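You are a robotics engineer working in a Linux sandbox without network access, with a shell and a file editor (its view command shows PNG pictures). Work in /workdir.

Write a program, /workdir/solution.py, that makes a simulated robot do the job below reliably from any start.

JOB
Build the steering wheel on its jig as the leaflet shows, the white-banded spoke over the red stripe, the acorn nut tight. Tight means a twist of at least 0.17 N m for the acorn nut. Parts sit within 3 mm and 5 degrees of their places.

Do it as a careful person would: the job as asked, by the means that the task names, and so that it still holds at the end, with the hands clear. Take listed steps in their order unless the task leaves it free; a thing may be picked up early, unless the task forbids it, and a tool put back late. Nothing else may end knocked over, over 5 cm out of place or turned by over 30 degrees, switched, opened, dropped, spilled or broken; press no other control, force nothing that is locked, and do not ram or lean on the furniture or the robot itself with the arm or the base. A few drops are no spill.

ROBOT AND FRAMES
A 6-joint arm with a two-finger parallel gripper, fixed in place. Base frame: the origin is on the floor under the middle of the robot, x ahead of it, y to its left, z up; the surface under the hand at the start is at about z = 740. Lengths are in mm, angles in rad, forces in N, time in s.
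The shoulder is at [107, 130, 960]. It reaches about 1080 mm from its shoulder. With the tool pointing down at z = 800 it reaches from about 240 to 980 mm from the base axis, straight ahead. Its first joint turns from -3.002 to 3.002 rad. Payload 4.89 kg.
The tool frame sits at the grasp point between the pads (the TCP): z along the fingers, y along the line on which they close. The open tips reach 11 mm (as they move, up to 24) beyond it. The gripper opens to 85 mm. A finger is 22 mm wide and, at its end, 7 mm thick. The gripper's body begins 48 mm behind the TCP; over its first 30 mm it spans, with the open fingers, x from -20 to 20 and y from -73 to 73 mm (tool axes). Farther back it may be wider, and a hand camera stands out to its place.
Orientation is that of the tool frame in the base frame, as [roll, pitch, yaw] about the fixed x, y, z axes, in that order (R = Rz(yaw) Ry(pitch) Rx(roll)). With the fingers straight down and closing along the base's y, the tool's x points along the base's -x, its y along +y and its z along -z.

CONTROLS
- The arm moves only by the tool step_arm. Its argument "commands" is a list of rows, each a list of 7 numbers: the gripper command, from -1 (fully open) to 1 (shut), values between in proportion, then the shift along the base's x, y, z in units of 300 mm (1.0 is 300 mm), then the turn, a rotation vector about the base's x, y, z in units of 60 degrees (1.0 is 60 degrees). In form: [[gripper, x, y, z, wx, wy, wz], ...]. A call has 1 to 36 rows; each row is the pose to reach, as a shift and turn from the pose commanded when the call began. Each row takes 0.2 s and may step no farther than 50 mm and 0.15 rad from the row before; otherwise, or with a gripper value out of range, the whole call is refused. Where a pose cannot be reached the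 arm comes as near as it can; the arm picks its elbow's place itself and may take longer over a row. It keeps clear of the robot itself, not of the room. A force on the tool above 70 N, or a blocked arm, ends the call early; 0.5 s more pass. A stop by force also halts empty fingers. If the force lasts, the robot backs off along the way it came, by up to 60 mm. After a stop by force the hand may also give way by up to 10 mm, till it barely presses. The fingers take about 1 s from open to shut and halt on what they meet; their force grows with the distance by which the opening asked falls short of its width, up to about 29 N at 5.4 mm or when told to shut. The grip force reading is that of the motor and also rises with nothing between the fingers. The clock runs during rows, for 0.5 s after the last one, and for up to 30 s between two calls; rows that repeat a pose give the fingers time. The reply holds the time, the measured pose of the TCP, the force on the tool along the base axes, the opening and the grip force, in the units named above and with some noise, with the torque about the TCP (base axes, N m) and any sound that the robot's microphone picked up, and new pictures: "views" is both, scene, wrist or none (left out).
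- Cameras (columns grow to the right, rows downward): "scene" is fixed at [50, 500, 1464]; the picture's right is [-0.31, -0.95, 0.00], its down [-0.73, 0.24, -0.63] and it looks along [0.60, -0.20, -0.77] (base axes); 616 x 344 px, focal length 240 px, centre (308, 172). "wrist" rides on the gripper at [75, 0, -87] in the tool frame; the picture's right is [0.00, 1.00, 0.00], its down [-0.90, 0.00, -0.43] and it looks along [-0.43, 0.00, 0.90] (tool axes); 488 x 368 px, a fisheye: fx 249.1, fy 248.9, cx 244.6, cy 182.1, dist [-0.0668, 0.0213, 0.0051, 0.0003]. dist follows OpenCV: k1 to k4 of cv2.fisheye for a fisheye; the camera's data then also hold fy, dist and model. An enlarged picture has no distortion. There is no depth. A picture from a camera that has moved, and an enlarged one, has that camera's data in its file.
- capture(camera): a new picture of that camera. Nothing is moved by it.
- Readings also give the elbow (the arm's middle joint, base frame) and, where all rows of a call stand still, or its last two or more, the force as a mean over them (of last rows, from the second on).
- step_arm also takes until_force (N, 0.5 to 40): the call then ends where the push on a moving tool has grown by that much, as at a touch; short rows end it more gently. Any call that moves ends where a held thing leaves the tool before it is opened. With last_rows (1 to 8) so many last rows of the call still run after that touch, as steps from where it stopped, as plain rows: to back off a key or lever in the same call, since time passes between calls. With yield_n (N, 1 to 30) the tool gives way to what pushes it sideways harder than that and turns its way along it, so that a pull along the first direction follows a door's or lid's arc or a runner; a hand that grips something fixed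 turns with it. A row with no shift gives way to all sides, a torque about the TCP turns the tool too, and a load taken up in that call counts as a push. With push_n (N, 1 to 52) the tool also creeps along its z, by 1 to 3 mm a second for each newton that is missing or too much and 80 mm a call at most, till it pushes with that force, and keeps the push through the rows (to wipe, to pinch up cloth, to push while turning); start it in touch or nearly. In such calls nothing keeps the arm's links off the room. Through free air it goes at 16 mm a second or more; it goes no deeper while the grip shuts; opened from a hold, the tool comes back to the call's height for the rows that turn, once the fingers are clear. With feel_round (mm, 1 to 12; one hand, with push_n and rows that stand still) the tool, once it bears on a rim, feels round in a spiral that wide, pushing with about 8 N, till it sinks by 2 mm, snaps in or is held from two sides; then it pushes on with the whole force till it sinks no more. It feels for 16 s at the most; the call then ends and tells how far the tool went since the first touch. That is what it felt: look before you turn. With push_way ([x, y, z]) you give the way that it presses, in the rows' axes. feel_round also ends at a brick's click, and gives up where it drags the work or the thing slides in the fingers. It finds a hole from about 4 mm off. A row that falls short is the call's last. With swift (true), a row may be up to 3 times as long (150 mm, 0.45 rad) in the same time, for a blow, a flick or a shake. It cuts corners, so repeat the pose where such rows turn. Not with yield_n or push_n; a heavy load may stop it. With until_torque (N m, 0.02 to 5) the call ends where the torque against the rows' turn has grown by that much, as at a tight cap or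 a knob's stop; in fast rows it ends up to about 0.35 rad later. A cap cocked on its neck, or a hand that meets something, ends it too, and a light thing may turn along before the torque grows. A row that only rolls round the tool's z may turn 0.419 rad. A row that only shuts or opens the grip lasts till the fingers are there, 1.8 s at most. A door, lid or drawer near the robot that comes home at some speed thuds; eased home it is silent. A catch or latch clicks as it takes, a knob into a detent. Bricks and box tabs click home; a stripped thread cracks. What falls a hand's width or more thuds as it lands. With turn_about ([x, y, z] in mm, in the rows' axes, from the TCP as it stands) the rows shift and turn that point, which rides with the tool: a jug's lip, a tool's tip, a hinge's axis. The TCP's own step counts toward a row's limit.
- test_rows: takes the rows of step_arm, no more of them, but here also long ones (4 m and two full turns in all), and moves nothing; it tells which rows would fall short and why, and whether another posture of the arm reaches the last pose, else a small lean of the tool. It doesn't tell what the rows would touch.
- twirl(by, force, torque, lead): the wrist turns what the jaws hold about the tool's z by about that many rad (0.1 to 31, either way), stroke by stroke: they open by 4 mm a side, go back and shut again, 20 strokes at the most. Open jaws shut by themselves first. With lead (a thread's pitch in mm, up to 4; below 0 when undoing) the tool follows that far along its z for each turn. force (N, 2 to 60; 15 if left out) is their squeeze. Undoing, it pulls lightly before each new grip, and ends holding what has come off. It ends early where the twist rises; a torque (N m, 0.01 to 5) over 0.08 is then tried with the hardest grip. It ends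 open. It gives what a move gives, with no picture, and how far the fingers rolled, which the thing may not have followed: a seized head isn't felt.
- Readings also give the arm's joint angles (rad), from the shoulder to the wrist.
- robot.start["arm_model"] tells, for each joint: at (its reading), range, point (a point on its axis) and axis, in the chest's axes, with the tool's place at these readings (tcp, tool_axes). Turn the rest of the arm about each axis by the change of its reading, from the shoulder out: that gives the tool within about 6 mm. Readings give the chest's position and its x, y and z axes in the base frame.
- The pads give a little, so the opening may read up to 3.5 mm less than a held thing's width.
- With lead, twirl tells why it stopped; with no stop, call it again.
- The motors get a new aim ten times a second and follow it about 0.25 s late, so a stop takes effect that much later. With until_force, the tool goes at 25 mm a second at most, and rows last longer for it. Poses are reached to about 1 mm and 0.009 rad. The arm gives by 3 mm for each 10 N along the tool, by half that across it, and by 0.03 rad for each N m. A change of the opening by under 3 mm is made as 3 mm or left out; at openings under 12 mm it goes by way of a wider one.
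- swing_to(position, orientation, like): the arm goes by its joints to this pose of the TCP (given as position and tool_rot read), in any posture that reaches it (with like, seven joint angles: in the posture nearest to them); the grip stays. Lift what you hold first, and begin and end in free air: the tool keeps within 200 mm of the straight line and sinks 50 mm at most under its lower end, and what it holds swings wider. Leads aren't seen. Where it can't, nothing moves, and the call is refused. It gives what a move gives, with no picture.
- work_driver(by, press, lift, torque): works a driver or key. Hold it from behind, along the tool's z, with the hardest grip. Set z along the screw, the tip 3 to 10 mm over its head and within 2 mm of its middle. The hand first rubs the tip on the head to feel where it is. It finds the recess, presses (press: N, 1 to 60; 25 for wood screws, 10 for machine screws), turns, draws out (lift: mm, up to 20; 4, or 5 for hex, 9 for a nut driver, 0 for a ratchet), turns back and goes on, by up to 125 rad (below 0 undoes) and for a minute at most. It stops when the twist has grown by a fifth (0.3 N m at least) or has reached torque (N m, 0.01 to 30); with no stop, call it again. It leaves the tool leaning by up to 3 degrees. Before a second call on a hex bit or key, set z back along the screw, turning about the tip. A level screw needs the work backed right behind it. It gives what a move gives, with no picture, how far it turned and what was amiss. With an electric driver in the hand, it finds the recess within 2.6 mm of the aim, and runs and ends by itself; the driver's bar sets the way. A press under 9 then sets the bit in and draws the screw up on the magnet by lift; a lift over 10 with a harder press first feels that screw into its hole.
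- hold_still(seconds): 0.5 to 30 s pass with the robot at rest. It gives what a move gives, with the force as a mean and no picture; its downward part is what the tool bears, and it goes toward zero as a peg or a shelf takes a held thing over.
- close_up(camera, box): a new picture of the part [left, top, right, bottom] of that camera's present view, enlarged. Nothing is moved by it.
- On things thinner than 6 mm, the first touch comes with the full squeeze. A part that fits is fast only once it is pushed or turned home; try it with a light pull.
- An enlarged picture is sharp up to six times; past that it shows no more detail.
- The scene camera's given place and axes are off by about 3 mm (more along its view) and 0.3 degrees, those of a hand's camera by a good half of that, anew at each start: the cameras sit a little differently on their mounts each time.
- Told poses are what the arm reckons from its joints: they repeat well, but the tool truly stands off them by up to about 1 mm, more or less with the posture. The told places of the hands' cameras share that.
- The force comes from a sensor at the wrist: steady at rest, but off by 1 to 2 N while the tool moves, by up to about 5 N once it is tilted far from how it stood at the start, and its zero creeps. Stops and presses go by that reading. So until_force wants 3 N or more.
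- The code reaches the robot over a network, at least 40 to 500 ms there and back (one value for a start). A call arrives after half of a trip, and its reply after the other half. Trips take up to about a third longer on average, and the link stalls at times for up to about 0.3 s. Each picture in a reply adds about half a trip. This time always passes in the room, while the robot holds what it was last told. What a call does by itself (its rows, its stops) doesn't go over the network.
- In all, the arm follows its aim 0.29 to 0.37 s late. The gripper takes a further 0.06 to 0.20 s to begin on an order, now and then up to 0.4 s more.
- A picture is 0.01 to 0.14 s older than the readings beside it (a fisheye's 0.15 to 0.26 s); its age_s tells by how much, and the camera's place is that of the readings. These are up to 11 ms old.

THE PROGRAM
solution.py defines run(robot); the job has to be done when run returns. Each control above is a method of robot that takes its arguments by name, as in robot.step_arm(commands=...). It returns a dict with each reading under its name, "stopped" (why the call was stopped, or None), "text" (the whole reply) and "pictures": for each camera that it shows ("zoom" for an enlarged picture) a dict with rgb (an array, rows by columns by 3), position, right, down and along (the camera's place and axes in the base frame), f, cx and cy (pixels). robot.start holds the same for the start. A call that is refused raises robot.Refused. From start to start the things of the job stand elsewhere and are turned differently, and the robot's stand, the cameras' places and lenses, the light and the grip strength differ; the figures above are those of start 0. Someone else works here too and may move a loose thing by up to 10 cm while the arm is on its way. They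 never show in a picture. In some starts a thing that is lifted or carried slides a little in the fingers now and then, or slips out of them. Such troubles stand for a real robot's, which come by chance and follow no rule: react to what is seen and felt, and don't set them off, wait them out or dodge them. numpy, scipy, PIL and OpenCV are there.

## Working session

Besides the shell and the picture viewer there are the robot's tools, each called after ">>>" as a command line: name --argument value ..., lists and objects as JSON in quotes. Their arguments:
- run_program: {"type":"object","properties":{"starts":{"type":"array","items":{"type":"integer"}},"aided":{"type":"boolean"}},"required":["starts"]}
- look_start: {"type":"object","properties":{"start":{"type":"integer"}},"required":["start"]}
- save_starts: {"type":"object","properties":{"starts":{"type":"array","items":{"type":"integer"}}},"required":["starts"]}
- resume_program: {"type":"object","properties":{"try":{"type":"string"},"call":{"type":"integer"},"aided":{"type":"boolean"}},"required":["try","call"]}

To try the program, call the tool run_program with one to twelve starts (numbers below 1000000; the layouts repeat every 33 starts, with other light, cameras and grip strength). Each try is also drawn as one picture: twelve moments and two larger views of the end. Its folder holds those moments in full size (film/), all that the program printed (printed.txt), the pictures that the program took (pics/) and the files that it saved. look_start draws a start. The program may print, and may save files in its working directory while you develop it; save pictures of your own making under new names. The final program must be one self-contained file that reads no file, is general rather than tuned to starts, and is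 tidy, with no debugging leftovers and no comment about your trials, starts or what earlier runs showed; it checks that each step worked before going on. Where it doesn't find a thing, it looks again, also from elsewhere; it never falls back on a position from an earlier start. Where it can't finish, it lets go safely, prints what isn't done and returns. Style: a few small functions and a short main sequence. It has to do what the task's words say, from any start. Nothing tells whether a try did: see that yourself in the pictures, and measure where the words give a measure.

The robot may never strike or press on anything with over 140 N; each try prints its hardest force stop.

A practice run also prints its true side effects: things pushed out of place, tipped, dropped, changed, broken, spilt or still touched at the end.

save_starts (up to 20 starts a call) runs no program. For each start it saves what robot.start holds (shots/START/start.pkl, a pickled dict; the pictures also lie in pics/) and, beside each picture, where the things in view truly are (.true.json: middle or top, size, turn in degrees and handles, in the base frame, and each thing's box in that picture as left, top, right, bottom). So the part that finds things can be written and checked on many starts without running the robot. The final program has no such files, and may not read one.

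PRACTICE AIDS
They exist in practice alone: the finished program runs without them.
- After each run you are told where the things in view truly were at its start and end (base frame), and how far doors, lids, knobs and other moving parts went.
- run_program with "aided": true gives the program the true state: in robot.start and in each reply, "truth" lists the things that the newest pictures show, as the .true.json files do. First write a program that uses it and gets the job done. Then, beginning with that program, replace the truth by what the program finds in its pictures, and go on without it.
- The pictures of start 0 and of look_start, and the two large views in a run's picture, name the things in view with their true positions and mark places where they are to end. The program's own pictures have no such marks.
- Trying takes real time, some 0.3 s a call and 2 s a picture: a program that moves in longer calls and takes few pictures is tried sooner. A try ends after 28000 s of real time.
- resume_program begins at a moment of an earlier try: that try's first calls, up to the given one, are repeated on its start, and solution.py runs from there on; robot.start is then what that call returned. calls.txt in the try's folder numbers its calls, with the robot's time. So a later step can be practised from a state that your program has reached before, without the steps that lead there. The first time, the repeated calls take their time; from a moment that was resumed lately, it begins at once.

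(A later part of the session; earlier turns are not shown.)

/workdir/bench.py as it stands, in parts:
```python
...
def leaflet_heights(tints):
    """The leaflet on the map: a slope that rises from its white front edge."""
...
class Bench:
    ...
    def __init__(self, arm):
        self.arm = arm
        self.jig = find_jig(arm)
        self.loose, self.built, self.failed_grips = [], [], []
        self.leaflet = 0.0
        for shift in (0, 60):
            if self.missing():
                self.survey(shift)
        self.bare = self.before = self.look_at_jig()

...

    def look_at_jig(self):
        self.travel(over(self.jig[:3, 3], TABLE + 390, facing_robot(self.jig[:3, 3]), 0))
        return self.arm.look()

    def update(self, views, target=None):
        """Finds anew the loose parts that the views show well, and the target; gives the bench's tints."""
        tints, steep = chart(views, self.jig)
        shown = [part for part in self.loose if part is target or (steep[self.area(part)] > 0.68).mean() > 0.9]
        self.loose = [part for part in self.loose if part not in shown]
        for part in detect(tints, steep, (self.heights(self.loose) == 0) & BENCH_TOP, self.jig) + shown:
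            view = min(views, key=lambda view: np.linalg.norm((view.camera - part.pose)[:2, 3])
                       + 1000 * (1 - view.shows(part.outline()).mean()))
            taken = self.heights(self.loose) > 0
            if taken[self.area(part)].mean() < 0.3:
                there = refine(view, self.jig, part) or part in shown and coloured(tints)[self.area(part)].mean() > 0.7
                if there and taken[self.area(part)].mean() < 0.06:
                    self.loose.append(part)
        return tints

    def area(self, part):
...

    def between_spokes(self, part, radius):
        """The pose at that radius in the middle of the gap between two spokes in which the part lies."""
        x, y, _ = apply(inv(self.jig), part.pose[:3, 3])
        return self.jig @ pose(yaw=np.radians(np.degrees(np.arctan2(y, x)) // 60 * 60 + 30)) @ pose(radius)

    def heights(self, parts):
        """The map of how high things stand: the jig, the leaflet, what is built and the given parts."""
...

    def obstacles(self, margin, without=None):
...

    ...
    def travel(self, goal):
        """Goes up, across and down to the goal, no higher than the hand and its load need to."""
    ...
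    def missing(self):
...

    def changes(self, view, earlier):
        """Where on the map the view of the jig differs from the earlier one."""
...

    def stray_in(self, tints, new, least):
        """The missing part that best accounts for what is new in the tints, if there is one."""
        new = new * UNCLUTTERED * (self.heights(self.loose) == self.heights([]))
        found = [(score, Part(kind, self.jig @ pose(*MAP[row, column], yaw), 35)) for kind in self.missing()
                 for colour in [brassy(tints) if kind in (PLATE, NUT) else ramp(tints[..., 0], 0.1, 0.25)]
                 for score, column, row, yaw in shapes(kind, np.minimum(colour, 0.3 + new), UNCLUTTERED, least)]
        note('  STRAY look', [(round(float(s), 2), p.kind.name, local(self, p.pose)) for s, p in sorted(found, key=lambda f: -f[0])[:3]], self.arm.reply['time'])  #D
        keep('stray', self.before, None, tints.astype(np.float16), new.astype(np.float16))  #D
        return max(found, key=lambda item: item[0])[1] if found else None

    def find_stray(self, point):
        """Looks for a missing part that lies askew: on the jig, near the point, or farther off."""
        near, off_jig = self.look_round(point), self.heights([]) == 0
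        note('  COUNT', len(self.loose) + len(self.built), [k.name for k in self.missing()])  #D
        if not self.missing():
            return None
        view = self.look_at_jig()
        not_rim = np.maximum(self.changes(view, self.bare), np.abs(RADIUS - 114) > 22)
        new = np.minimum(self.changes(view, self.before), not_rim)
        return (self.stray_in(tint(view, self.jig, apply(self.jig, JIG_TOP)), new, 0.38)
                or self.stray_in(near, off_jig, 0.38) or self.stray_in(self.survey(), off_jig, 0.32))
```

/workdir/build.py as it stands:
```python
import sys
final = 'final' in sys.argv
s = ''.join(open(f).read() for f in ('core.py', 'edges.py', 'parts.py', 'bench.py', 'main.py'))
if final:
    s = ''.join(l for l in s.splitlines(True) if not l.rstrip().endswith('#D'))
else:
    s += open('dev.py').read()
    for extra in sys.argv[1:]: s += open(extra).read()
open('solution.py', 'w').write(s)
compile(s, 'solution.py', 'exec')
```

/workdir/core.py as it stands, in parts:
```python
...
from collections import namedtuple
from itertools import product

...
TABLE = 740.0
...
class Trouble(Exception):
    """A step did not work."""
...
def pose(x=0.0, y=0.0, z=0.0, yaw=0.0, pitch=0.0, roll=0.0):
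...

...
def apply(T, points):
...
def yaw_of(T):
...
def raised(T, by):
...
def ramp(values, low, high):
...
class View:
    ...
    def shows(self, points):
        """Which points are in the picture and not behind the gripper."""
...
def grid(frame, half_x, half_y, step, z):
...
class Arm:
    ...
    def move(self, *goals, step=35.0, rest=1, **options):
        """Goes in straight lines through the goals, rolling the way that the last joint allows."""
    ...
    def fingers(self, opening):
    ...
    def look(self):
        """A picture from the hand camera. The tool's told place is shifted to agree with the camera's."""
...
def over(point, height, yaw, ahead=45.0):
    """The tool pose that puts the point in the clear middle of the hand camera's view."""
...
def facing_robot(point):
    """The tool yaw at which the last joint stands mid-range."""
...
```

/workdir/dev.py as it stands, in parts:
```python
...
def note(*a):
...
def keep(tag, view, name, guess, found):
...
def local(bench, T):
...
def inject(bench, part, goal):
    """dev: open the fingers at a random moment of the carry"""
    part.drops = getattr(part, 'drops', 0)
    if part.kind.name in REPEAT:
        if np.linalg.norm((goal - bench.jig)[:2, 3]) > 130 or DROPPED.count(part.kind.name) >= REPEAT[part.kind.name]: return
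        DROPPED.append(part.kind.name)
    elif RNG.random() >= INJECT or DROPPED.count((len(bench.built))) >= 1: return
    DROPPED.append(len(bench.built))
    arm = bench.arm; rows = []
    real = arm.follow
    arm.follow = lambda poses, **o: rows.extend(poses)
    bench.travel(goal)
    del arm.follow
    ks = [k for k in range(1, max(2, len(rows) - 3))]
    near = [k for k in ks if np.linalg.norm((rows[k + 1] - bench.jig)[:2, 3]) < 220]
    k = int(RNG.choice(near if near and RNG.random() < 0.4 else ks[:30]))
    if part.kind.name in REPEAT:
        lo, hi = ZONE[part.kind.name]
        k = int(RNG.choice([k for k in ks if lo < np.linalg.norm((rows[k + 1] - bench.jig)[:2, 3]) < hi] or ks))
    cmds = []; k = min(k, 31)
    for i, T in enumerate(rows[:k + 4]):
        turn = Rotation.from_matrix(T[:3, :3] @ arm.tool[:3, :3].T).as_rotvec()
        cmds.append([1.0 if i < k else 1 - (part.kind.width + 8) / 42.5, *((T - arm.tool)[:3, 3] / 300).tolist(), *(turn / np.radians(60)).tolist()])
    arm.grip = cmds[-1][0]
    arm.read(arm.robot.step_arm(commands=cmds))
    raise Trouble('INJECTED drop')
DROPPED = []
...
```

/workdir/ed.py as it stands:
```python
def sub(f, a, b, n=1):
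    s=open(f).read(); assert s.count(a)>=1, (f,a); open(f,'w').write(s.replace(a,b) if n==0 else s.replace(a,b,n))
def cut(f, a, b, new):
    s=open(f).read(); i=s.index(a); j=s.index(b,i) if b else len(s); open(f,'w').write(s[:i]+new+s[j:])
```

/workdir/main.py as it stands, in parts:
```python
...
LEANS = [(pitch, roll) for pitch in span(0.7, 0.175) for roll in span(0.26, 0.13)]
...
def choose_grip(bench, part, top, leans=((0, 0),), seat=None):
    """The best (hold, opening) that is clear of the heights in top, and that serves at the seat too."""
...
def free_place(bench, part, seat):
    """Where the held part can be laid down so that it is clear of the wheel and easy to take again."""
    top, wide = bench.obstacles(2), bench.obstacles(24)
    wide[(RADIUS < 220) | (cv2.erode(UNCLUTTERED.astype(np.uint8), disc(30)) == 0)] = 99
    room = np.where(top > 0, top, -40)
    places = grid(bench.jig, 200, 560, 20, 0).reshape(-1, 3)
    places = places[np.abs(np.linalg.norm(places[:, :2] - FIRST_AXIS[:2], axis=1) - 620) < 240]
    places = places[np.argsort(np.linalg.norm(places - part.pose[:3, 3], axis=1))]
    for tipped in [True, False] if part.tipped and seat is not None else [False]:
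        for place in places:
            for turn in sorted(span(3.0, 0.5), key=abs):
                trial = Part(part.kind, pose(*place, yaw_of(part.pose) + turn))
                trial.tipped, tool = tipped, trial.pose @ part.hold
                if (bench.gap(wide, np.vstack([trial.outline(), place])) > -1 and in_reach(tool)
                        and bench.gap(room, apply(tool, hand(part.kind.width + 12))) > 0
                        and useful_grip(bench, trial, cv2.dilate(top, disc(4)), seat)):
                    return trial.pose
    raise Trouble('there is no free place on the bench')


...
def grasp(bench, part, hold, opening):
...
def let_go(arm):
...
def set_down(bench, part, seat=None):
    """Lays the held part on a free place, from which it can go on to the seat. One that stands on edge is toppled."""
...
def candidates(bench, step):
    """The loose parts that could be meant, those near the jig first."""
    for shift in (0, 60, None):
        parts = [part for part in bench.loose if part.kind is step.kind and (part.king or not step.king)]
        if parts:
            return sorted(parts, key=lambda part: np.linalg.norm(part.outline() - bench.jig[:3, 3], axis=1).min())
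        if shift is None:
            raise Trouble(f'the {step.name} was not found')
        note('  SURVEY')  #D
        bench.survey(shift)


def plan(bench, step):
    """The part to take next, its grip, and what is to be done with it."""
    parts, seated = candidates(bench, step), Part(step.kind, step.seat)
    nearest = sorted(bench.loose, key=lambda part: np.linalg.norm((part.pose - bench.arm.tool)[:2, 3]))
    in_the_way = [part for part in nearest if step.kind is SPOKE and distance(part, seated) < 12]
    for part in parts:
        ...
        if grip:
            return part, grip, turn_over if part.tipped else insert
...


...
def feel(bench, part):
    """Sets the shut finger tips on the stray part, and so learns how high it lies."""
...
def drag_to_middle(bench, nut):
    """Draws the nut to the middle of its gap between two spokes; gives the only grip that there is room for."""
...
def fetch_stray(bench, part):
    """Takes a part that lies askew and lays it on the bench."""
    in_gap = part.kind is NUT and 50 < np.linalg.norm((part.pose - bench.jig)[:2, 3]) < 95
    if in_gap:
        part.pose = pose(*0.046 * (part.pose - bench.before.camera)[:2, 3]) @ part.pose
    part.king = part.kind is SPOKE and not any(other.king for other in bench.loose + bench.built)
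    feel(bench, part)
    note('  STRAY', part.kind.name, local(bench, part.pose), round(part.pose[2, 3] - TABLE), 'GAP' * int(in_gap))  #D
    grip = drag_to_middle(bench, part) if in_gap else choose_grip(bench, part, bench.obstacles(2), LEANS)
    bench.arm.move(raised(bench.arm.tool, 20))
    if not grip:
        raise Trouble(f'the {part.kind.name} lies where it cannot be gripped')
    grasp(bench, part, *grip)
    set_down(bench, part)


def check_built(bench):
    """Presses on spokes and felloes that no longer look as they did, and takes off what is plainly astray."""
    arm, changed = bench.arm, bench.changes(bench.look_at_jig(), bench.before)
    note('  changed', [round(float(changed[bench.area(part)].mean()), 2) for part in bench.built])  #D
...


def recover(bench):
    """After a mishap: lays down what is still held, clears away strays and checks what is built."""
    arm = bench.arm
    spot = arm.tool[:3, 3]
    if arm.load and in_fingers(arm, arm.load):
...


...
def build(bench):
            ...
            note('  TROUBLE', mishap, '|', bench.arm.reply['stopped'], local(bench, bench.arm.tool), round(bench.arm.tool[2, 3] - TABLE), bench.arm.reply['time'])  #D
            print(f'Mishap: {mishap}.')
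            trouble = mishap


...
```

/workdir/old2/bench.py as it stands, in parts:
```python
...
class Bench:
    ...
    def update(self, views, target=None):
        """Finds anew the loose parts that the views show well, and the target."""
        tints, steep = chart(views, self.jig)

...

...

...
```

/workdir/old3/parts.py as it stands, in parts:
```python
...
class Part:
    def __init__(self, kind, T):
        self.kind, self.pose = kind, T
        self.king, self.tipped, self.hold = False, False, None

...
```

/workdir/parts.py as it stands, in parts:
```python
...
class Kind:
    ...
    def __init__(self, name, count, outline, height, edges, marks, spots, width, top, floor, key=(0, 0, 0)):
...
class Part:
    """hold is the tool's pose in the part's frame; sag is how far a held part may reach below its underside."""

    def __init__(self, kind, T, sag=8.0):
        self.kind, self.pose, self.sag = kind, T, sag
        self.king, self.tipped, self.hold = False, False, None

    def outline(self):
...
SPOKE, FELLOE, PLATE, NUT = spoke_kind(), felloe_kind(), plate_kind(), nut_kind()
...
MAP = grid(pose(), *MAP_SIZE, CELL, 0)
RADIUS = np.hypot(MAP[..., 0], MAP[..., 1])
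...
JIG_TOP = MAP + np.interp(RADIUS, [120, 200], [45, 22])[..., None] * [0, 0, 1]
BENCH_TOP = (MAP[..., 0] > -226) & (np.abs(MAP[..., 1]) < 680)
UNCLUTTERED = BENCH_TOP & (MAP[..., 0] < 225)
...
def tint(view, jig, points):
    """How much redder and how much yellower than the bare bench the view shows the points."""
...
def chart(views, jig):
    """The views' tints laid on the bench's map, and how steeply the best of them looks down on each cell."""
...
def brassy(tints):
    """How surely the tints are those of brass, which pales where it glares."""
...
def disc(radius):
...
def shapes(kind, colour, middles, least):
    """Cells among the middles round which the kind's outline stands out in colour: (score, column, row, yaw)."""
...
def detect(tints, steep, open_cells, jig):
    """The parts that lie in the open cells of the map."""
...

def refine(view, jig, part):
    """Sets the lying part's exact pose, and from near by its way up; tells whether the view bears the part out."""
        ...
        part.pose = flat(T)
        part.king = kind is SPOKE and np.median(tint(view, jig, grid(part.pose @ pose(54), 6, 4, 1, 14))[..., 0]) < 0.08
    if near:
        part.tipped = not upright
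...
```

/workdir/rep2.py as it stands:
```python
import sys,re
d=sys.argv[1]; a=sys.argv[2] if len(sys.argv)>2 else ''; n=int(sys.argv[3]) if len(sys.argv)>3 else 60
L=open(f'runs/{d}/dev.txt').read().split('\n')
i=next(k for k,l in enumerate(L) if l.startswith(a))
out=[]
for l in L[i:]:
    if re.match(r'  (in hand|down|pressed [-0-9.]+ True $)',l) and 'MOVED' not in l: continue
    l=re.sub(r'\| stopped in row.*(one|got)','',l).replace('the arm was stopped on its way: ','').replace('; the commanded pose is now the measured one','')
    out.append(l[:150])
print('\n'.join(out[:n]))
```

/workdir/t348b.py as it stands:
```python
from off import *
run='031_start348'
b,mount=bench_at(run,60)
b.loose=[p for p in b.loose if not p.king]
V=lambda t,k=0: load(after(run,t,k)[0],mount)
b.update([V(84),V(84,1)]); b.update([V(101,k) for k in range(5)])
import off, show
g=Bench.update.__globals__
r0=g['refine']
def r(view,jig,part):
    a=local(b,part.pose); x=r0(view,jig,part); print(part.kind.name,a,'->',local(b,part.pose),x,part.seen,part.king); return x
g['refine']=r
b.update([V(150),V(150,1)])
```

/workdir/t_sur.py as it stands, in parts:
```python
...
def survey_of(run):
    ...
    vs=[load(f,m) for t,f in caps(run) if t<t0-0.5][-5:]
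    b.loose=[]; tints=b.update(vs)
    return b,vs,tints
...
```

```bash
cd /workdir && python - <<'E'
from ed import *
sub('core.py','from itertools import product','from itertools import cycle, product')
# king
sub('parts.py','''        part.king = kind is SPOKE and np.median(tint(view, jig, grid(part.pose @ pose(54), 6, 4, 1, 14))[..., 0]) < 0.08
''','''        part.king = kind is SPOKE and banded(view, jig, part.pose, near)
''')
sub('parts.py','''def refine(view, jig, part):''','''def banded(view, jig, spoke, near):
    """Whether the spoke wears the white band. From afar its ends may be mixed up, so either one counts."""
    redness = min(np.median(tint(view, jig, grid(spoke @ pose(x), 6, 4, 1, 14))[..., 0])
                  for x in ([54] if near else [54, -54]))
    return redness < (0.045 if near else 0.08)


def refine(view, jig, part):''')
cut('bench.py','''        self.leaflet = 0.0
''','''    def look_at_jig''','''        self.leaflet, self.shifts = 0.0, cycle((0, 60, -60, 30, -30))
        for _ in range(2):
            if self.missing():
                self.survey()
        self.bare = self.before = self.look_at_jig()

    def survey(self):
        """Looks over the whole bench, each time from other places; gives the views."""
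        views = []
        for y in np.array([540, 305, 70, -165, -400]) + next(self.shifts):
            self.travel(over(apply(self.jig, [0, y, 0]), TABLE + 290, yaw_of(self.jig) + np.pi / 2, 75))
            views.append(self.arm.look())
        self.leaflet = leaflet_heights(chart(views, self.jig)[0])
        self.update(views)
        return views

    def look_round(self, point):
        """Looks over the bench near the point, from two sides; gives the views."""
        views = []
        for turn in (-1.2, 1.2):
            self.travel(over(point, TABLE + 220, facing_robot(point) + turn))
            views.append(self.arm.look())
        self.update(views)
        return views

''')
sub('bench.py','''and the target; gives the bench's tints."""''','''and the target."""''')
sub('bench.py','''detect(tints, steep, (self.heights(self.loose) == 0) & BENCH_TOP, self.jig)''','''detect(tints, steep, (self.heights([]) == 0) & BENCH_TOP & self.unclaimed(8), self.jig)''')
sub('bench.py','''                    self.loose.append(part)
        return tints
''','''                    self.loose.append(part)
''')
sub('bench.py','''    def between_spokes(''','''    def unclaimed(self, margin):
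        """The cells that lie farther than the margin from all known loose parts."""
        claimed = self.heights(self.loose) != self.heights([])
        return cv2.dilate(claimed.astype(np.uint8), disc(margin)) == 0

    def between_spokes(''')
cut('bench.py','''    def stray_in(''',None,'''    def stray_in(self, tints, new, least):
        """The missing part that best accounts for what is new in the tints, if there is one."""
        new = new * UNCLUTTERED * self.unclaimed(6)
        found = [(score, Part(kind, self.jig @ pose(*MAP[row, column], yaw))) for kind in self.missing()
                 for colour in [brassy(tints) if kind in (PLATE, NUT) else ramp(tints[..., 0], 0.1, 0.25)]
                 for score, column, row, yaw in shapes(kind, np.minimum(colour, 0.3 + new), UNCLUTTERED, least)]
        note('  STRAY look', [(round(float(s), 2), p.kind.name, local(self, p.pose)) for s, p in sorted(found, key=lambda f: -f[0])[:3]], self.arm.reply['time'])  #D
        keep('stray', self.before, None, tints.astype(np.float16), new.astype(np.float16))  #D
        return max(found, key=lambda item: item[0])[1] if found else None

    def find_stray(self, point):
        """Looks for a missing part that lies askew: on the jig, near the point, or farther off.

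        If none shows, it gives the loose hub plate, which may be hiding it.
        """
        near, off_jig = self.look_round(point), self.heights([]) == 0
        note('  COUNT', len(self.loose) + len(self.built), [k.name for k in self.missing()])  #D
        if not self.missing():
            return None
        above, points = self.look_at_jig(), apply(self.jig, JIG_TOP)
        not_rim = np.maximum(self.changes(above, self.bare), np.abs(RADIUS - 114) > 22)
        new = np.minimum(self.changes(above, self.before), not_rim)
        tints = [tint(view, self.jig, points) * view.shows(points)[..., None] for view in [above] + near]
        return (self.stray_in(tints[0], new, 0.5) or self.stray_in(np.max(tints, 0), new, 0.38)
                or self.stray_in(chart(near, self.jig)[0], off_jig, 0.38)
                or self.stray_in(chart(self.survey(), self.jig)[0], off_jig, 0.33)
                or next((part for part in self.loose if part.kind is PLATE and self.missing()), None))
''')
# main
cut('main.py','''    for shift in (0, 60, None):''','''

def plan(''','''    for surveys_left in (2, 1, 0):
        parts = [part for part in bench.loose if part.kind is step.kind and (part.king or not step.king)]
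        if parts:
            return sorted(parts, key=lambda part: np.linalg.norm(part.outline() - bench.jig[:3, 3], axis=1).min())
        if surveys_left:
            note('  SURVEY')  #D
            bench.survey()
    raise Trouble(f'the {step.name} was not found')
''')
sub('main.py','''    """Where the held part can be laid down so that it is clear of the wheel and easy to take again."""''','''    """Where else the held part can be laid down so that it is clear of the wheel and easy to take again."""''')
sub('main.py','''    places = places[np.argsort(np.linalg.norm(places - part.pose[:3, 3], axis=1))]
''','''    away = np.linalg.norm(places - part.pose[:3, 3], axis=1)
    places = places[np.argsort(away + 1000 * (away < 130))]
''')
cut('main.py','''    """Takes a part that lies askew and lays it on the bench."""''','''

def check_built''','''    """Takes a part that lies askew and lays it on the bench."""
    in_gap = part.kind is NUT and 50 < np.linalg.norm((part.pose - bench.jig)[:2, 3]) < 95
    if in_gap:
        part.pose = pose(*0.046 * (part.pose - bench.before.camera)[:2, 3]) @ part.pose
    part.king = part.kind is SPOKE and not any(other.king for other in bench.loose + bench.built)
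    part.sag = 35
    feel(bench, part)
    note('  STRAY', part.kind.name, local(bench, part.pose), round(part.pose[2, 3] - TABLE), 'GAP' * int(in_gap))  #D
    grip = drag_to_middle(bench, part) if in_gap else choose_grip(bench, part, bench.obstacles(2, part), LEANS)
    bench.arm.move(raised(bench.arm.tool, 20))
    if grip:
        grasp(bench, part, *grip)
        set_down(bench, part)
    else:
        bench.arm.fingers(85)
''')
sub('parts.py','''    def __init__(self, kind, T, sag=8.0):
        self.kind, self.pose, self.sag = kind, T, sag
''','''    def __init__(self, kind, T):
        self.kind, self.pose, self.sag = kind, T, 8.0
''')
sub('main.py','''                recover(bench)
''','''                recover(bench)
            if rounds % 4 == 3:
                bench.survey()
''')
E
grep -n "Part(" *.py | grep -v "^t_\|^t3\|solution\|old" ; python build.py inj.py; sed -i 's/tints=b.update(vs)/b.update(vs); tints=chart(vs,b.jig)[0]/' t_sur.py; python t348b.py; python t_k2.py
```

```text
bench.py:172:        found = [(score, Part(kind, self.jig @ pose(*MAP[row, column], yaw))) for kind in self.missing()
main.py:101:                trial = Part(part.kind, pose(*place, yaw_of(part.pose) + turn))
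main.py:359:    parts, seated = candidates(bench, step), Part(step.kind, step.seat)
off.py:16:            p=Part(KINDS[e[0]],e[1]); p.king=e[2]; out.append(p)
parts.py:168:        part = Part(kind, jig @ pose(*(np.array([left + column, top + row]) * CELL - MAP_SIZE), 0, yaw))
t4.py:7:    b=Bench.__new__(Bench); b.jig=jig; b.built=[]; b.leaflet=leaf; b.arm=A; b.loose=[Part(KINDS[n],T) for n,T,k in ps]
t8.py:10:        p=Part(SPOKE,jig@pose(x,y,0,np.radians(a))); refine(v,jig,p)
spoke (-140 318 96d) -> (-139 319 95d) True 0.91 1.14 False
spoke (-210 296 96d) -> (-210 298 99d) True 0.83 1.33 False
spoke (28 428 104d) -> (33 427 -78d) True 0.83 1.02 False
spoke (-190 350 92d) -> (-190 350 92d) False 0.21 0.13 False
(200 119 111d) True 0.53 0.15 True [np.float32(0.3), np.float32(0.07)]
(206 111 -64d) True 0.55 0.10 True [np.float32(-0.04), np.float32(0.28)]
(208 111 -69d) True 0.66 0.49 True [np.float32(-0.04), np.float32(0.33)]
```

```bash
cd /workdir && grep -c "cannot be gripped" runs/02[5-9]*/dev.txt runs/031*/dev.txt | grep -v ":0"; grep -B1 -A6 "cannot be gripped" runs/029*/dev.txt runs/028*/dev.txt | cut -c1-170 | head -40
```

```text
runs/025_start15/dev.txt:16
runs/031_start342/dev.txt:15
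runs/031_start348/dev.txt:1
```

```bash
cd /workdir && python - <<'E'
from ed import *
sub('main.py','''    in_gap = part.kind is NUT and 50 < np.linalg.norm((part.pose - bench.jig)[:2, 3]) < 95
''','''    radius = np.linalg.norm((part.pose - bench.jig)[:2, 3])
    in_gap = part.kind is NUT and 50 < radius < 95
''')
sub('main.py','''    else:
        bench.arm.fingers(85)
''','''    elif radius > 220:
        let_go(bench.arm)
    else:
        raise Trouble(f'the {part.kind.name} lies on the jig where it cannot be gripped')
''')
sub('dev.py',"'INJECTED drop'","'INJ'")
E
sed -i "s/            print(f'Mishap: {mishap}.')/            print(f'Mishap: {mishap}.')/" main.py
cat > inj.py <<'E'
INJECT = 0.6
import builtins
def print(*a, **k):
    if k.get('file') or not str(a[0]).startswith('Mishap'): builtins.print(*a, **k)
E
python build.py inj.py
```

```text
(no output)
```

>>> run_program --starts '[348,342,364,367,370,373,377,380]'

```text
start 348: the program ran to its end; ended at 1918 s after 775 calls; force stops 0; side effects: none; picture: runs/032_start348/film.png
truly, at the start (base frame, mm): king spoke middle [393.0, 467.0, 749.0], turned 135.0 degrees; wheel spoke middle [338.0, 660.0, 749.0], turned -32.0 degrees; wheel spoke middle [627.0, 584.0, 749.0], turned -53.0 degrees; wheel spoke middle [523.0, 558.0, 749.0], turned 157.0 degrees; wheel spoke middle [234.0, 446.0, 749.0], turned 137.0 degrees; wheel spoke middle [293.0, 461.0, 749.0], turned 140.0 degrees; rim felloe middle [854.0, -68.0, 749.0], turned 29.0 degrees; rim felloe middle [608.0, 134.0, 749.0], turned -56.0 degrees; rim felloe middle [714.0, 65.0, 749.0], turned 5.0 degrees; rim felloe middle [1068.0, 185.0, 749.0], turned 102.0 degrees; rim felloe middle [815.0, 137.0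, 749.0], turned 57.0 degrees; rim felloe middle [1012.0, 55.0, 749.0], turned 47.0 degrees; hub plate middle [861.0, 298.0, 748.0], turned -91.0 degrees; acorn nut middle [884.0, 174.0, 753.0], turned 84.0 degrees
truly, at the end (base frame, mm): king spoke middle [691.0, 407.0, 769.0], turned 45.0 degrees; wheel spoke middle [644.0, 232.0, 769.0], turned -75.0 degrees; wheel spoke middle [515.0, 361.0, 769.0], turned 165.0 degrees; wheel spoke middle [589.0, 435.0, 769.0], turned 105.0 degrees; wheel spoke middle [542.0, 260.0, 769.0], turned -135.0 degrees; wheel spoke middle [718.0, 307.0, 769.0], turned -15.0 degrees; rim felloe middle [540.0, 258.0, 778.0], turned -135.0 degrees; rim felloe middle [513.0, 361.0, 778.0], turned 165.0 degrees; rim felloe middle [588.0, 438.0, 778.0], turned 105.0 degrees; rim felloe middle [644.0, 230.0, 778.0], turned -75.0 degrees; rim felloe middle [692.0, 410.0, 778.0], turned 45.0 degrees; rim felloe middle [720.0, 306.0, 778.0], turned -15.0 degrees; hub plate middle [617.0, 334.0, 785.0], turned -87.0 degrees; acorn nut middle [617.0, 334.0, 806.0], turned 81.0 degrees

start 342: the program ran to its end; ended at 2670 s after 1074 calls; force stops 0; side effects: none; picture: runs/032_start342/film.png
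truly, at the start (base frame, mm): king spoke middle [495.0, 793.0, 749.0], turned 21.0 degrees; wheel spoke middle [414.0, 656.0, 749.0], turned 116.0 degrees; wheel spoke middle [681.0, 589.0, 749.0], turned -63.0 degrees; wheel spoke middle [534.0, 497.0, 749.0], turned -122.0 degrees; wheel spoke middle [378.0, 407.0, 749.0], turned 146.0 degrees; wheel spoke middle [374.0, 559.0, 749.0], turned 115.0 degrees; rim felloe middle [681.0, 77.0, 749.0], turned 45.0 degrees; rim felloe middle [900.0, -93.0, 749.0], turned 61.0 degrees; rim felloe middle [755.0, 157.0, 749.0], turned 28.0 degrees; rim felloe middle [934.0, 56.0, 749.0], turned 178.0 degrees; rim felloe middle [842.0, 204.0, 749.0], turned 41.0 degrees; rim felloe middle [1061.0, 201.0, 749.0], turned -91.0 degrees; hub plate middle [865.0, 369.0, 748.0], turned -32.0 degrees; acorn nut middle [934.0, 233.0, 753.0], turned -143.0 degrees
truly, at the end (base frame, mm): king spoke middle [726.0, 443.0, 769.0], turned 45.0 degrees; wheel spoke middle [679.0, 268.0, 769.0], turned -75.0 degrees; wheel spoke middle [578.0, 295.0, 769.0], turned -135.0 degrees; wheel spoke middle [754.0, 342.0, 769.0], turned -14.0 degrees; wheel spoke middle [625.0, 470.0, 769.0], turned 105.0 degrees; wheel spoke middle [552.0, 396.0, 769.0], turned 165.0 degrees; rim felloe middle [624.0, 473.0, 778.0], turned 104.0 degrees; rim felloe middle [680.0, 265.0, 778.0], turned -76.0 degrees; rim felloe middle [728.0, 445.0, 778.0], turned 45.0 degrees; rim felloe middle [576.0, 294.0, 778.0], turned -135.0 degrees; rim felloe middle [548.0, 397.0, 778.0], turned 164.0 degrees; rim felloe middle [756.0, 342.0, 778.0], turned -14.0 degrees; hub plate middle [653.0, 369.0, 785.0], turned -147.0 degrees; acorn nut middle [652.0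, 369.0, 806.0], turned 83.0 degrees

start 364: the program ran to its end; ended at 1485 s after 612 calls; force stops 0; side effects: none; picture: runs/032_start364/film.png
truly, at the start (base frame, mm): king spoke middle [409.0, 355.0, 749.0], turned 124.0 degrees; wheel spoke middle [449.0, 442.0, 749.0], turned 126.0 degrees; wheel spoke middle [608.0, 526.0, 749.0], turned -45.0 degrees; wheel spoke middle [541.0, 531.0, 749.0], turned 137.0 degrees; wheel spoke middle [458.0, 197.0, 749.0], turned -62.0 degrees; wheel spoke middle [230.0, 514.0, 749.0], turned 154.0 degrees; rim felloe middle [607.0, 46.0, 749.0], turned -118.0 degrees; rim felloe middle [1068.0, 93.0, 749.0], turned -71.0 degrees; rim felloe middle [734.0, 45.0, 749.0], turned 48.0 degrees; rim felloe middle [808.0, -146.0, 749.0], turned -143.0 degrees; rim felloe middle [812.0, 110.0, 749.0], turned 67.0 degrees; rim felloe middle [944.0, -43.0, 749.0], turned 114.0 degrees; hub plate middle [968.0, 192.0, 748.0], turned 131.0 degrees; acorn nut middle [789.0, 396.0, 753.0], turned 157.0 degrees
truly, at the end (base frame, mm): king spoke middle [690.0, 336.0, 769.0], turned 45.0 degrees; wheel spoke middle [590.0, 364.0, 769.0], turned 105.0 degrees; wheel spoke middle [542.0, 189.0, 769.0], turned -135.0 degrees; wheel spoke middle [718.0, 236.0, 769.0], turned -15.0 degrees; wheel spoke middle [516.0, 290.0, 769.0], turned 165.0 degrees; wheel spoke middle [644.0, 161.0, 769.0], turned -75.0 degrees; rim felloe middle [513.0, 291.0, 778.0], turned 166.0 degrees; rim felloe middle [720.0, 235.0, 778.0], turned -16.0 degrees; rim felloe middle [589.0, 367.0, 778.0], turned 106.0 degrees; rim felloe middle [540.0, 187.0, 778.0], turned -135.0 degrees; rim felloe middle [693.0, 339.0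, 778.0], turned 45.0 degrees; rim felloe middle [645.0, 159.0, 778.0], turned -76.0 degrees; hub plate middle [617.0, 263.0, 785.0], turned 127.0 degrees; acorn nut middle [617.0, 263.0, 806.0], turned 137.0 degrees

start 367: the program ran to its end; ended at 2087 s after 859 calls; force stops 0; side effects: none; picture: runs/032_start367/film.png
truly, at the start (base frame, mm): king spoke middle [371.0, 372.0, 749.0], turned 137.0 degrees; wheel spoke middle [465.0, 381.0, 749.0], turned 146.0 degrees; wheel spoke middle [663.0, 364.0, 749.0], turned -150.0 degrees; wheel spoke middle [570.0, 481.0, 749.0], turned -169.0 degrees; wheel spoke middle [341.0, 225.0, 749.0], turned 140.0 degrees; wheel spoke middle [397.0, 263.0, 749.0], turned -44.0 degrees; rim felloe middle [647.0, -66.0, 749.0], turned -133.0 degrees; rim felloe middle [849.0, -271.0, 749.0], turned -143.0 degrees; rim felloe middle [780.0, -67.0, 749.0], turned 46.0 degrees; rim felloe middle [984.0, -183.0, 749.0], turned 62.0 degrees; rim felloe middle [853.0, -40.0, 749.0], turned 36.0 degrees; rim felloe middle [1017.0, -31.0, 749.0], turned 144.0 degrees; hub plate middle [866.0, 111.0, 748.0], turned 89.0 degrees; acorn nut middle [929.0, -5.0, 753.0], turned 139.0 degrees
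truly, at the end (base frame, mm): king spoke middle [726.0, 232.0, 769.0], turned 45.0 degrees; wheel spoke middle [679.0, 55.0, 769.0], turned -75.0 degrees; wheel spoke middle [754.0, 130.0, 769.0], turned -15.0 degrees; wheel spoke middle [578.0, 83.0, 769.0], turned -135.0 degrees; wheel spoke middle [550.0, 184.0, 769.0], turned 165.0 degrees; wheel spoke middle [624.0, 259.0, 769.0], turned 105.0 degrees; rim felloe middle [549.0, 184.0, 778.0], turned 165.0 degrees; rim felloe middle [576.0, 81.0, 778.0], turned -136.0 degrees; rim felloe middle [728.0, 233.0, 778.0], turned 45.0 degrees; rim felloe middle [680.0, 54.0, 778.0], turned -76.0 degrees; rim felloe middle [624.0, 260.0, 778.0], turned 106.0 degrees; rim felloe middle [756.0, 129.0, 778.0], turned -15.0 degrees; hub plate middle [652.0, 157.0, 785.0], turned 136.0 degrees; acorn nut middle [652.0, 157.0, 806.0], turned 124.0 degrees

start 370: the program ran to its end; ended at 1790 s after 753 calls; force stops 0; side effects: none; picture: runs/032_start370/film.png
truly, at the start (base frame, mm): king spoke middle [314.0, 463.0, 749.0], turned -24.0 degrees; wheel spoke middle [272.0, 403.0, 749.0], turned -47.0 degrees; wheel spoke middle [447.0, 464.0, 749.0], turned 145.0 degrees; wheel spoke middle [567.0, 475.0, 749.0], turned 133.0 degrees; wheel spoke middle [404.0, 249.0, 749.0], turned -82.0 degrees; wheel spoke middle [169.0, 380.0, 749.0], turned 137.0 degrees; rim felloe middle [785.0, -62.0, 749.0], turned 25.0 degrees; rim felloe middle [753.0, -185.0, 749.0], turned 53.0 degrees; rim felloe middle [751.0, 98.0, 749.0], turned -35.0 degrees; rim felloe middle [890.0, -235.0, 749.0], turned 141.0 degrees; rim felloe middle [863.0, 87.0, 749.0], turned -54.0 degrees; rim felloe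 middle [992.0, -100.0, 749.0], turned -125.0 degrees; hub plate middle [557.0, 3.0, 748.0], turned -107.0 degrees; acorn nut middle [1017.0, 97.0, 753.0], turned -136.0 degrees; leaflet middle [914.0, 395.0, 873.0], turned -39.0 degrees
truly, at the end (base frame, mm): king spoke middle [691.0, 266.0, 769.0], turned 45.0 degrees; wheel spoke middle [644.0, 91.0, 769.0], turned -75.0 degrees; wheel spoke middle [542.0, 118.0, 769.0], turned -135.0 degrees; wheel spoke middle [516.0, 219.0, 769.0], turned 165.0 degrees; wheel spoke middle [590.0, 294.0, 769.0], turned 105.0 degrees; wheel spoke middle [718.0, 165.0, 769.0], turned -15.0 degrees; rim felloe middle [721.0, 165.0, 778.0], turned -15.0 degrees; rim felloe middle [512.0, 220.0, 778.0], turned 165.0 degrees; rim felloe middle [589.0, 296.0, 778.0], turned 105.0 degrees; rim felloe middle [644.0, 89.0, 778.0], turned -75.0 degrees; rim felloe middle [693.0, 268.0, 778.0], turned 46.0 degrees; rim felloe middle [541.0, 116.0, 778.0], turned -135.0 degrees; hub plate middle [616.0, 193.0, 785.0], turned -97.0 degrees; acorn nut middle [617.0, 192.0, 806.0], turned 126.0 degrees

start 373: the program ran to its end; ended at 2776 s after 1078 calls; force stops 0; side effects: none; picture: runs/032_start373/film.png
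truly, at the start (base frame, mm): king spoke middle [256.0, 500.0, 749.0], turned 131.0 degrees; wheel spoke middle [433.0, 573.0, 749.0], turned 145.0 degrees; wheel spoke middle [335.0, 554.0, 749.0], turned 142.0 degrees; wheel spoke middle [584.0, 581.0, 749.0], turned -75.0 degrees; wheel spoke middle [222.0, 357.0, 749.0], turned -46.0 degrees; wheel spoke middle [371.0, 370.0, 749.0], turned 50.0 degrees; rim felloe middle [625.0, 37.0, 749.0], turned 20.0 degrees; rim felloe middle [725.0, -100.0, 749.0], turned 43.0 degrees; rim felloe middle [968.0, 117.0, 749.0], turned 120.0 degrees; rim felloe middle [766.0, 119.0, 749.0], turned -15.0 degrees; rim felloe middle [528.0, 155.0, 749.0], turned 59.0 degrees; rim felloe middle [891.0, 245.0, 749.0], turned 153.0 degrees; hub plate middle [757.0, 309.0, 748.0], turned -50.0 degrees; acorn nut middle [632.0, 163.0, 753.0], turned 3.0 degrees
truly, at the end (base frame, mm): king spoke middle [620.0, 408.0, 769.0], turned 45.0 degrees; wheel spoke middle [648.0, 307.0, 769.0], turned -15.0 degrees; wheel spoke middle [519.0, 435.0, 769.0], turned 105.0 degrees; wheel spoke middle [473.0, 260.0, 769.0], turned -135.0 degrees; wheel spoke middle [573.0, 232.0, 769.0], turned -75.0 degrees; wheel spoke middle [445.0, 361.0, 769.0], turned 165.0 degrees; rim felloe middle [518.0, 438.0, 778.0], turned 105.0 degrees; rim felloe middle [573.0, 230.0, 778.0], turned -74.0 degrees; rim felloe middle [650.0, 306.0, 778.0], turned -16.0 degrees; rim felloe middle [441.0, 361.0, 778.0], turned 165.0 degrees; rim felloe middle [622.0, 410.0, 778.0], turned 45.0 degrees; rim felloe middle [470.0, 257.0, 778.0], turned -135.0 degrees; hub plate middle [546.0, 334.0, 785.0], turned 20.0 degrees; acorn nut middle [546.0, 334.0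, 806.0], turned -37.0 degrees

start 377: the program ran to its end; ended at 1775 s after 840 calls; force stops 0; side effects: none; picture: runs/032_start377/film.png
truly, at the start (base frame, mm): king spoke middle [527.0, 435.0, 749.0], turned 48.0 degrees; wheel spoke middle [365.0, 462.0, 749.0], turned -16.0 degrees; wheel spoke middle [439.0, 556.0, 749.0], turned 157.0 degrees; wheel spoke middle [565.0, 704.0, 749.0], turned 88.0 degrees; wheel spoke middle [323.0, 382.0, 749.0], turned 139.0 degrees; wheel spoke middle [706.0, 487.0, 749.0], turned 135.0 degrees; rim felloe middle [688.0, 17.0, 749.0], turned 43.0 degrees; rim felloe middle [894.0, -170.0, 749.0], turned -150.0 degrees; rim felloe middle [794.0, 72.0, 749.0], turned 49.0 degrees; rim felloe middle [917.0, -74.0, 749.0], turned 38.0 degrees; rim felloe middle [848.0, 112.0, 749.0], turned 44.0 degrees; rim felloe middle [990.0, 41.0, 749.0], turned -123.0 degrees; hub plate middle [853.0, 255.0, 748.0], turned -81.0 degrees; acorn nut middle [1042.0, 299.0, 753.0], turned 130.0 degrees
truly, at the end (base frame, mm): king spoke middle [726.0, 373.0, 769.0], turned 45.0 degrees; wheel spoke middle [679.0, 197.0, 769.0], turned -75.0 degrees; wheel spoke middle [552.0, 325.0, 769.0], turned 165.0 degrees; wheel spoke middle [754.0, 271.0, 769.0], turned -15.0 degrees; wheel spoke middle [578.0, 224.0, 769.0], turned -135.0 degrees; wheel spoke middle [625.0, 400.0, 769.0], turned 105.0 degrees; rim felloe middle [547.0, 326.0, 778.0], turned 165.0 degrees; rim felloe middle [680.0, 195.0, 778.0], turned -76.0 degrees; rim felloe middle [728.0, 375.0, 778.0], turned 45.0 degrees; rim felloe middle [756.0, 271.0, 778.0], turned -15.0 degrees; rim felloe middle [624.0, 402.0, 778.0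], turned 105.0 degrees; rim felloe middle [576.0, 222.0, 778.0], turned -136.0 degrees; hub plate middle [652.0, 298.0, 786.0], turned -84.0 degrees; acorn nut middle [685.0, 286.0, 795.0], turned -91.0 degrees; leaflet middle [868.0, 575.0, 873.0], turned -43.0 degrees
Not done: acorn nut (the acorn nut lies on the jig where it cannot be gripped).

start 380: the program ran to its end; ended at 2741 s after 1098 calls; force stops 0; side effects: none; picture: runs/032_start380/film.png
truly, at the start (base frame, mm): king spoke middle [401.0, 301.0, 749.0], turned 31.0 degrees; wheel spoke middle [280.0, 486.0, 749.0], turned -17.0 degrees; wheel spoke middle [506.0, 565.0, 749.0], turned -34.0 degrees; wheel spoke middle [767.0, 254.0, 749.0], turned -45.0 degrees; wheel spoke middle [316.0, 156.0, 749.0], turned 144.0 degrees; wheel spoke middle [241.0, 361.0, 749.0], turned -48.0 degrees; rim felloe middle [626.0, -117.0, 749.0], turned 32.0 degrees; rim felloe middle [740.0, -221.0, 749.0], turned -121.0 degrees; rim felloe middle [717.0, -82.0, 749.0], turned 45.0 degrees; rim felloe middle [853.0, -194.0, 749.0], turned 52.0 degrees; rim felloe middle [757.0, -31.0, 749.0], turned 47.0 degrees; rim felloe middle [1002.0, 109.0, 749.0], turned -112.0 degrees; hub plate middle [794.0, 93.0, 748.0], turned 165.0 degrees; acorn nut middle [938.0, -86.0, 753.0], turned -137.0 degrees
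truly, at the end (base frame, mm): king spoke middle [655.0, 231.0, 769.0], turned 45.0 degrees; wheel spoke middle [507.0, 83.0, 769.0], turned -135.0 degrees; wheel spoke middle [480.0, 184.0, 769.0], turned 165.0 degrees; wheel spoke middle [683.0, 130.0, 769.0], turned -15.0 degrees; wheel spoke middle [554.0, 259.0, 769.0], turned 105.0 degrees; wheel spoke middle [608.0, 56.0, 769.0], turned -75.0 degrees; rim felloe middle [553.0, 261.0, 778.0], turned 105.0 degrees; rim felloe middle [477.0, 185.0, 778.0], turned 166.0 degrees; rim felloe middle [657.0, 234.0, 778.0], turned 45.0 degrees; rim felloe middle [608.0, 54.0, 778.0], turned -75.0 degrees; rim felloe middle [685.0, 129.0, 778.0], turned -15.0 degrees; rim felloe middle [505.0, 82.0, 778.0], turned -134.0 degrees; hub plate middle [582.0, 157.0, 785.0], turned 167.0 degrees; acorn nut middle [581.0, 157.0, 806.0], turned 166.0 degrees
```

```bash
cd /workdir; python rep2.py 032_start377 'acorn nut' 40; for d in runs/032*; do echo $d $(grep -c "TROUBLE INJ" $d/dev.txt) $(grep -c "TROUBLE" $d/dev.txt) $(grep -c STOPPED $d/dev.txt); done; grep -h TROUBLE runs/032*/dev.txt | cut -d'|' -f1 | sort | uniq -c | sort -rn; grep -h STOPPED runs/032*/dev.txt | cut -c1-120 | head
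```

```text
acorn nut 1246.5
 approach acorn nut (286 -276 24d) set_down [-13.   8.  27.] 42 seen 0.72 9.00 
 approach acorn nut (275 -276 25d) set_down [-10.   6.  28.] 42 seen 0.97 9.00 
  gripped 23.9 6.8 [1.1, -0.2, -1.4] 1263.5 
  set down at (120 -200 53d) 
 approach acorn nut (120 -200 53d) insert [ 0.  0. 25.] 42 seen 0.97 9.00 
 approach acorn nut (120 -201 -7d) insert [-0.  0. 25.] 42 seen 0.79 9.00 
  gripped 23.9 1.3 [-0.1, 0.2, 0.0] 1285.8 
  TROUBLE INJ | None (-0 0 150d) 104 1293.6
  COUNT 13 ['acorn nut']
  STRAY look [(0.58, 'acorn nut', '(22 -18 -0d)')] 1311.6
  pressed 32.8 True HIGH
  STRAY acorn nut (22 -18 -0d) 33 
  TROUBLE the acorn nut lies on the jig where it cannot be gripped | None (22 -18 149d) 103 1325.4
  COUNT 13 ['acorn nut']
  STRAY look [(0.66, 'acorn nut', '(16 -28 -0d)')] 1343.5
  pressed 41.3 True HIGH
  STRAY acorn nut (16 -28 -0d) 41 
  TROUBLE the acorn nut lies on the jig where it cannot be gripped | None (16 -28 149d) 112 1356.8
  COUNT 13 ['acorn nut']
  STRAY look [(0.57, 'acorn nut', '(16 -26 -0d)')] 1375.1
  pressed 40.7 True HIGH
  STRAY acorn nut (16 -26 -0d) 41 
  TROUBLE the acorn nut lies on the jig where it cannot be gripped | None (16 -26 149d) 110 1388.6
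  COUNT 13 ['acorn nut']
  STRAY look [(0.65, 'acorn nut', '(16 -26 -0d)')] 1407.0
  pressed 40.7 True HIGH
  STRAY acorn nut (16 -26 -0d) 41 
  TROUBLE the acorn nut lies on the jig where it cannot be gripped | None (16 -27 148d) 110 1420.3
  COUNT 13 ['acorn nut']
  STRAY look [(0.68, 'acorn nut', '(16 -26 -0d)')] 1438.4
  pressed 40.4 True HIGH
  STRAY acorn nut (16 -26 -0d) 40 
  TROUBLE the acorn nut lies on the jig where it cannot be gripped | None (16 -27 149d) 110 1451.8
  COUNT 13 ['acorn nut']
  STRAY look [(0.65, 'acorn nut', '(18 -26 -0d)')] 1470.1
  pressed 39.7 True HIGH
  STRAY acorn nut (18 -26 -0d) 40 
  TROUBLE the acorn nut lies on the jig where it cannot be gripped | None (18 -26 149d) 109 1483.6
  COUNT 13 ['acorn nut']
runs/032_start342 12 28 1
runs/032_start348 8 8 0
runs/032_start364 7 7 1
runs/032_start367 10 11 1
runs/032_start370 10 11 1
runs/032_start373 8 15 1
runs/032_start377 10 26 0
runs/032_start380 10 15 1
     75   TROUBLE INJ 
     16   TROUBLE the felloe is not in the fingers 
     15   TROUBLE the acorn nut lies on the jig where it cannot be gripped 
      5   TROUBLE the felloe 6 was not found 
      2   TROUBLE the spoke does not go home 
      1   TROUBLE the spoke lies on the jig where it cannot be gripped 
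      1   TROUBLE the spoke is not in the fingers 
      1   TROUBLE the hub plate lay higher than it seemed 
      1   TROUBLE the hub plate is not in the fingers 
      1   TROUBLE the felloe does not sit in the fingers as it should 
      1   TROUBLE the arm was stopped on its way: stopped in row 6: the held thing left the tool; the commanded pose is now the measured one 
      1   TROUBLE the arm was stopped on its way: stopped in row 15: the held thing left the tool; the commanded pose is now the measured one 
      1   TROUBLE the acorn nut is not in the fingers 
  STOPPED stopped in row 3: it sank and bears again, or is held from two sides; the commanded pose i 2488.0
  STOPPED stopped in row 3: it sank and bears again, or is held from two sides; the commanded pose i 1304.6
  STOPPED stopped in row 3: it sank and bears again, or is held from two sides; the commanded pose i 1908.1
  STOPPED stopped in row 3: it sank and bears again, or is held from two sides; the commanded pose i 1606.5
  STOPPED stopped in row 3: it sank and bears again, or is held from two sides; the commanded pose i 2594.9
  STOPPED stopped in row 3: it sank and bears again, or is held from two sides; the commanded pose i 2563.9
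```

```bash
cd /workdir && python pic.py 032_start377:1295 032_start377:1295+1 032_start377:1328 032_start377:1328+1 && python - <<'E'
import cv2
im=cv2.imread('/workdir/m.png'); cv2.imwrite('/workdir/m.png',cv2.resize(im,None,fx=1.5,fy=1.5,interpolation=cv2.INTER_CUBIC))
E
python rep2.py 032_start342 'felloe 5' 110 | grep -v "STRAY look \[\]" | cut -c1-110
```

```text
felloe 5 2170.6
 approach felloe (-147 -500 16d) insert [ 0.  0. 25.] 50 seen 0.57 0.27 
 approach felloe (-147 -499 16d) insert [ 0.  0. 25.] 50 seen 0.71 0.53 
  gripped 32.3 1.3 [0.2, 0.1, 0.1] 2186.7 
felloe 6 2219.5
 approach felloe (165 -412 -135d) set_down [ -3. -27.  27.] 50 seen 0.73 0.26 
 approach felloe (163 -413 -136d) set_down [ -3. -27.  27.] 50 seen 0.68 0.48 
  gripped 32.7 7.2 [-0.6, -2.5, 0.5] 2236.6 
  set down at (20 -340 -136d) 
 approach felloe (20 -340 -136d) insert [ 0.  0. 25.] 50 seen 0.68 0.48 
 approach felloe (21 -340 -134d) insert [ 0.  0. 25.] 50 seen 0.77 0.34 
  gripped 32.3 1.5 [0.1, -0.3, 0.2] 2265.4 
hub plate 2296.8
 approach hub plate (-119 -382 -1d) insert [-0. -0. 28.] 54 seen 0.78 9.00 
 approach hub plate (-119 -381 -0d) insert [-0. -0. 28.] 54 seen 0.73 9.00 
  gripped 36.0 5.1 [0.8, -0.2, 0.2] 2311.8 
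  TROUBLE INJ | None (-15 -223 155d) 60 2317.8
  COUNT 14 []
  changed [0.06, 0.05, 0.06, 0.07, 0.19, 0.02, 0.04, 0.02, 0.05, 0.02, 0.02, 0.03]
  CHECK felloe (114 0 -0d)
 approach hub plate (-74 -309 0d) insert [ 0. -0. 28.] 54 seen 0.63 9.00 
 approach hub plate (-74 -308 -0d) insert [ 0. -0. 28.] 54 seen 0.82 9.00 
  gripped 36.0 5.0 [-0.7, -0.1, 3.6] 2368.6 
acorn nut 2397.9
 approach acorn nut (102 -297 -7d) insert [-0. -0. 25.] 42 seen 0.80 9.00 
 approach acorn nut (102 -296 -9d) insert [-0. -0. 25.] 42 seen 0.91 9.00 
  gripped 24.1 2.1 [0.7, 0.2, -0.1] 2412.4 
  TROUBLE INJ | None (46 -135 149d) 92 2417.9
  COUNT 14 []
  changed [0.07, 0.04, 0.04, 0.05, 0.16, 0.01, 0.01, 0.02, 0.02, 0.02, 0.05, 0.04, 0.01]
  CHECK felloe (114 0 -0d)
 approach acorn nut (84 -244 -7d) insert [ 0. -0. 25.] 42 seen 0.80 9.00 
 approach acorn nut (83 -244 -6d) insert [ 0. -0. 25.] 42 seen 0.84 9.00 
  gripped 24.1 2.2 [0.5, 0.3, -0.1] 2468.3 
  STOPPED stopped in row 3: it sank and bears again, or is held from two sides; the commanded pose i 2488.0
  felt [-0.4  0.1 10.7] stopped in row 3: it sank and bears again, or is held from two sides
  twirl [-0.5  1.2  5.1]  37.6
  twirl [-0.5  1.1  1.2]  37.6
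  twirl [-0.4  1.1  1. ] the twist at the wrist rose to the torque asked for 37.6
DONE 2669.2
```

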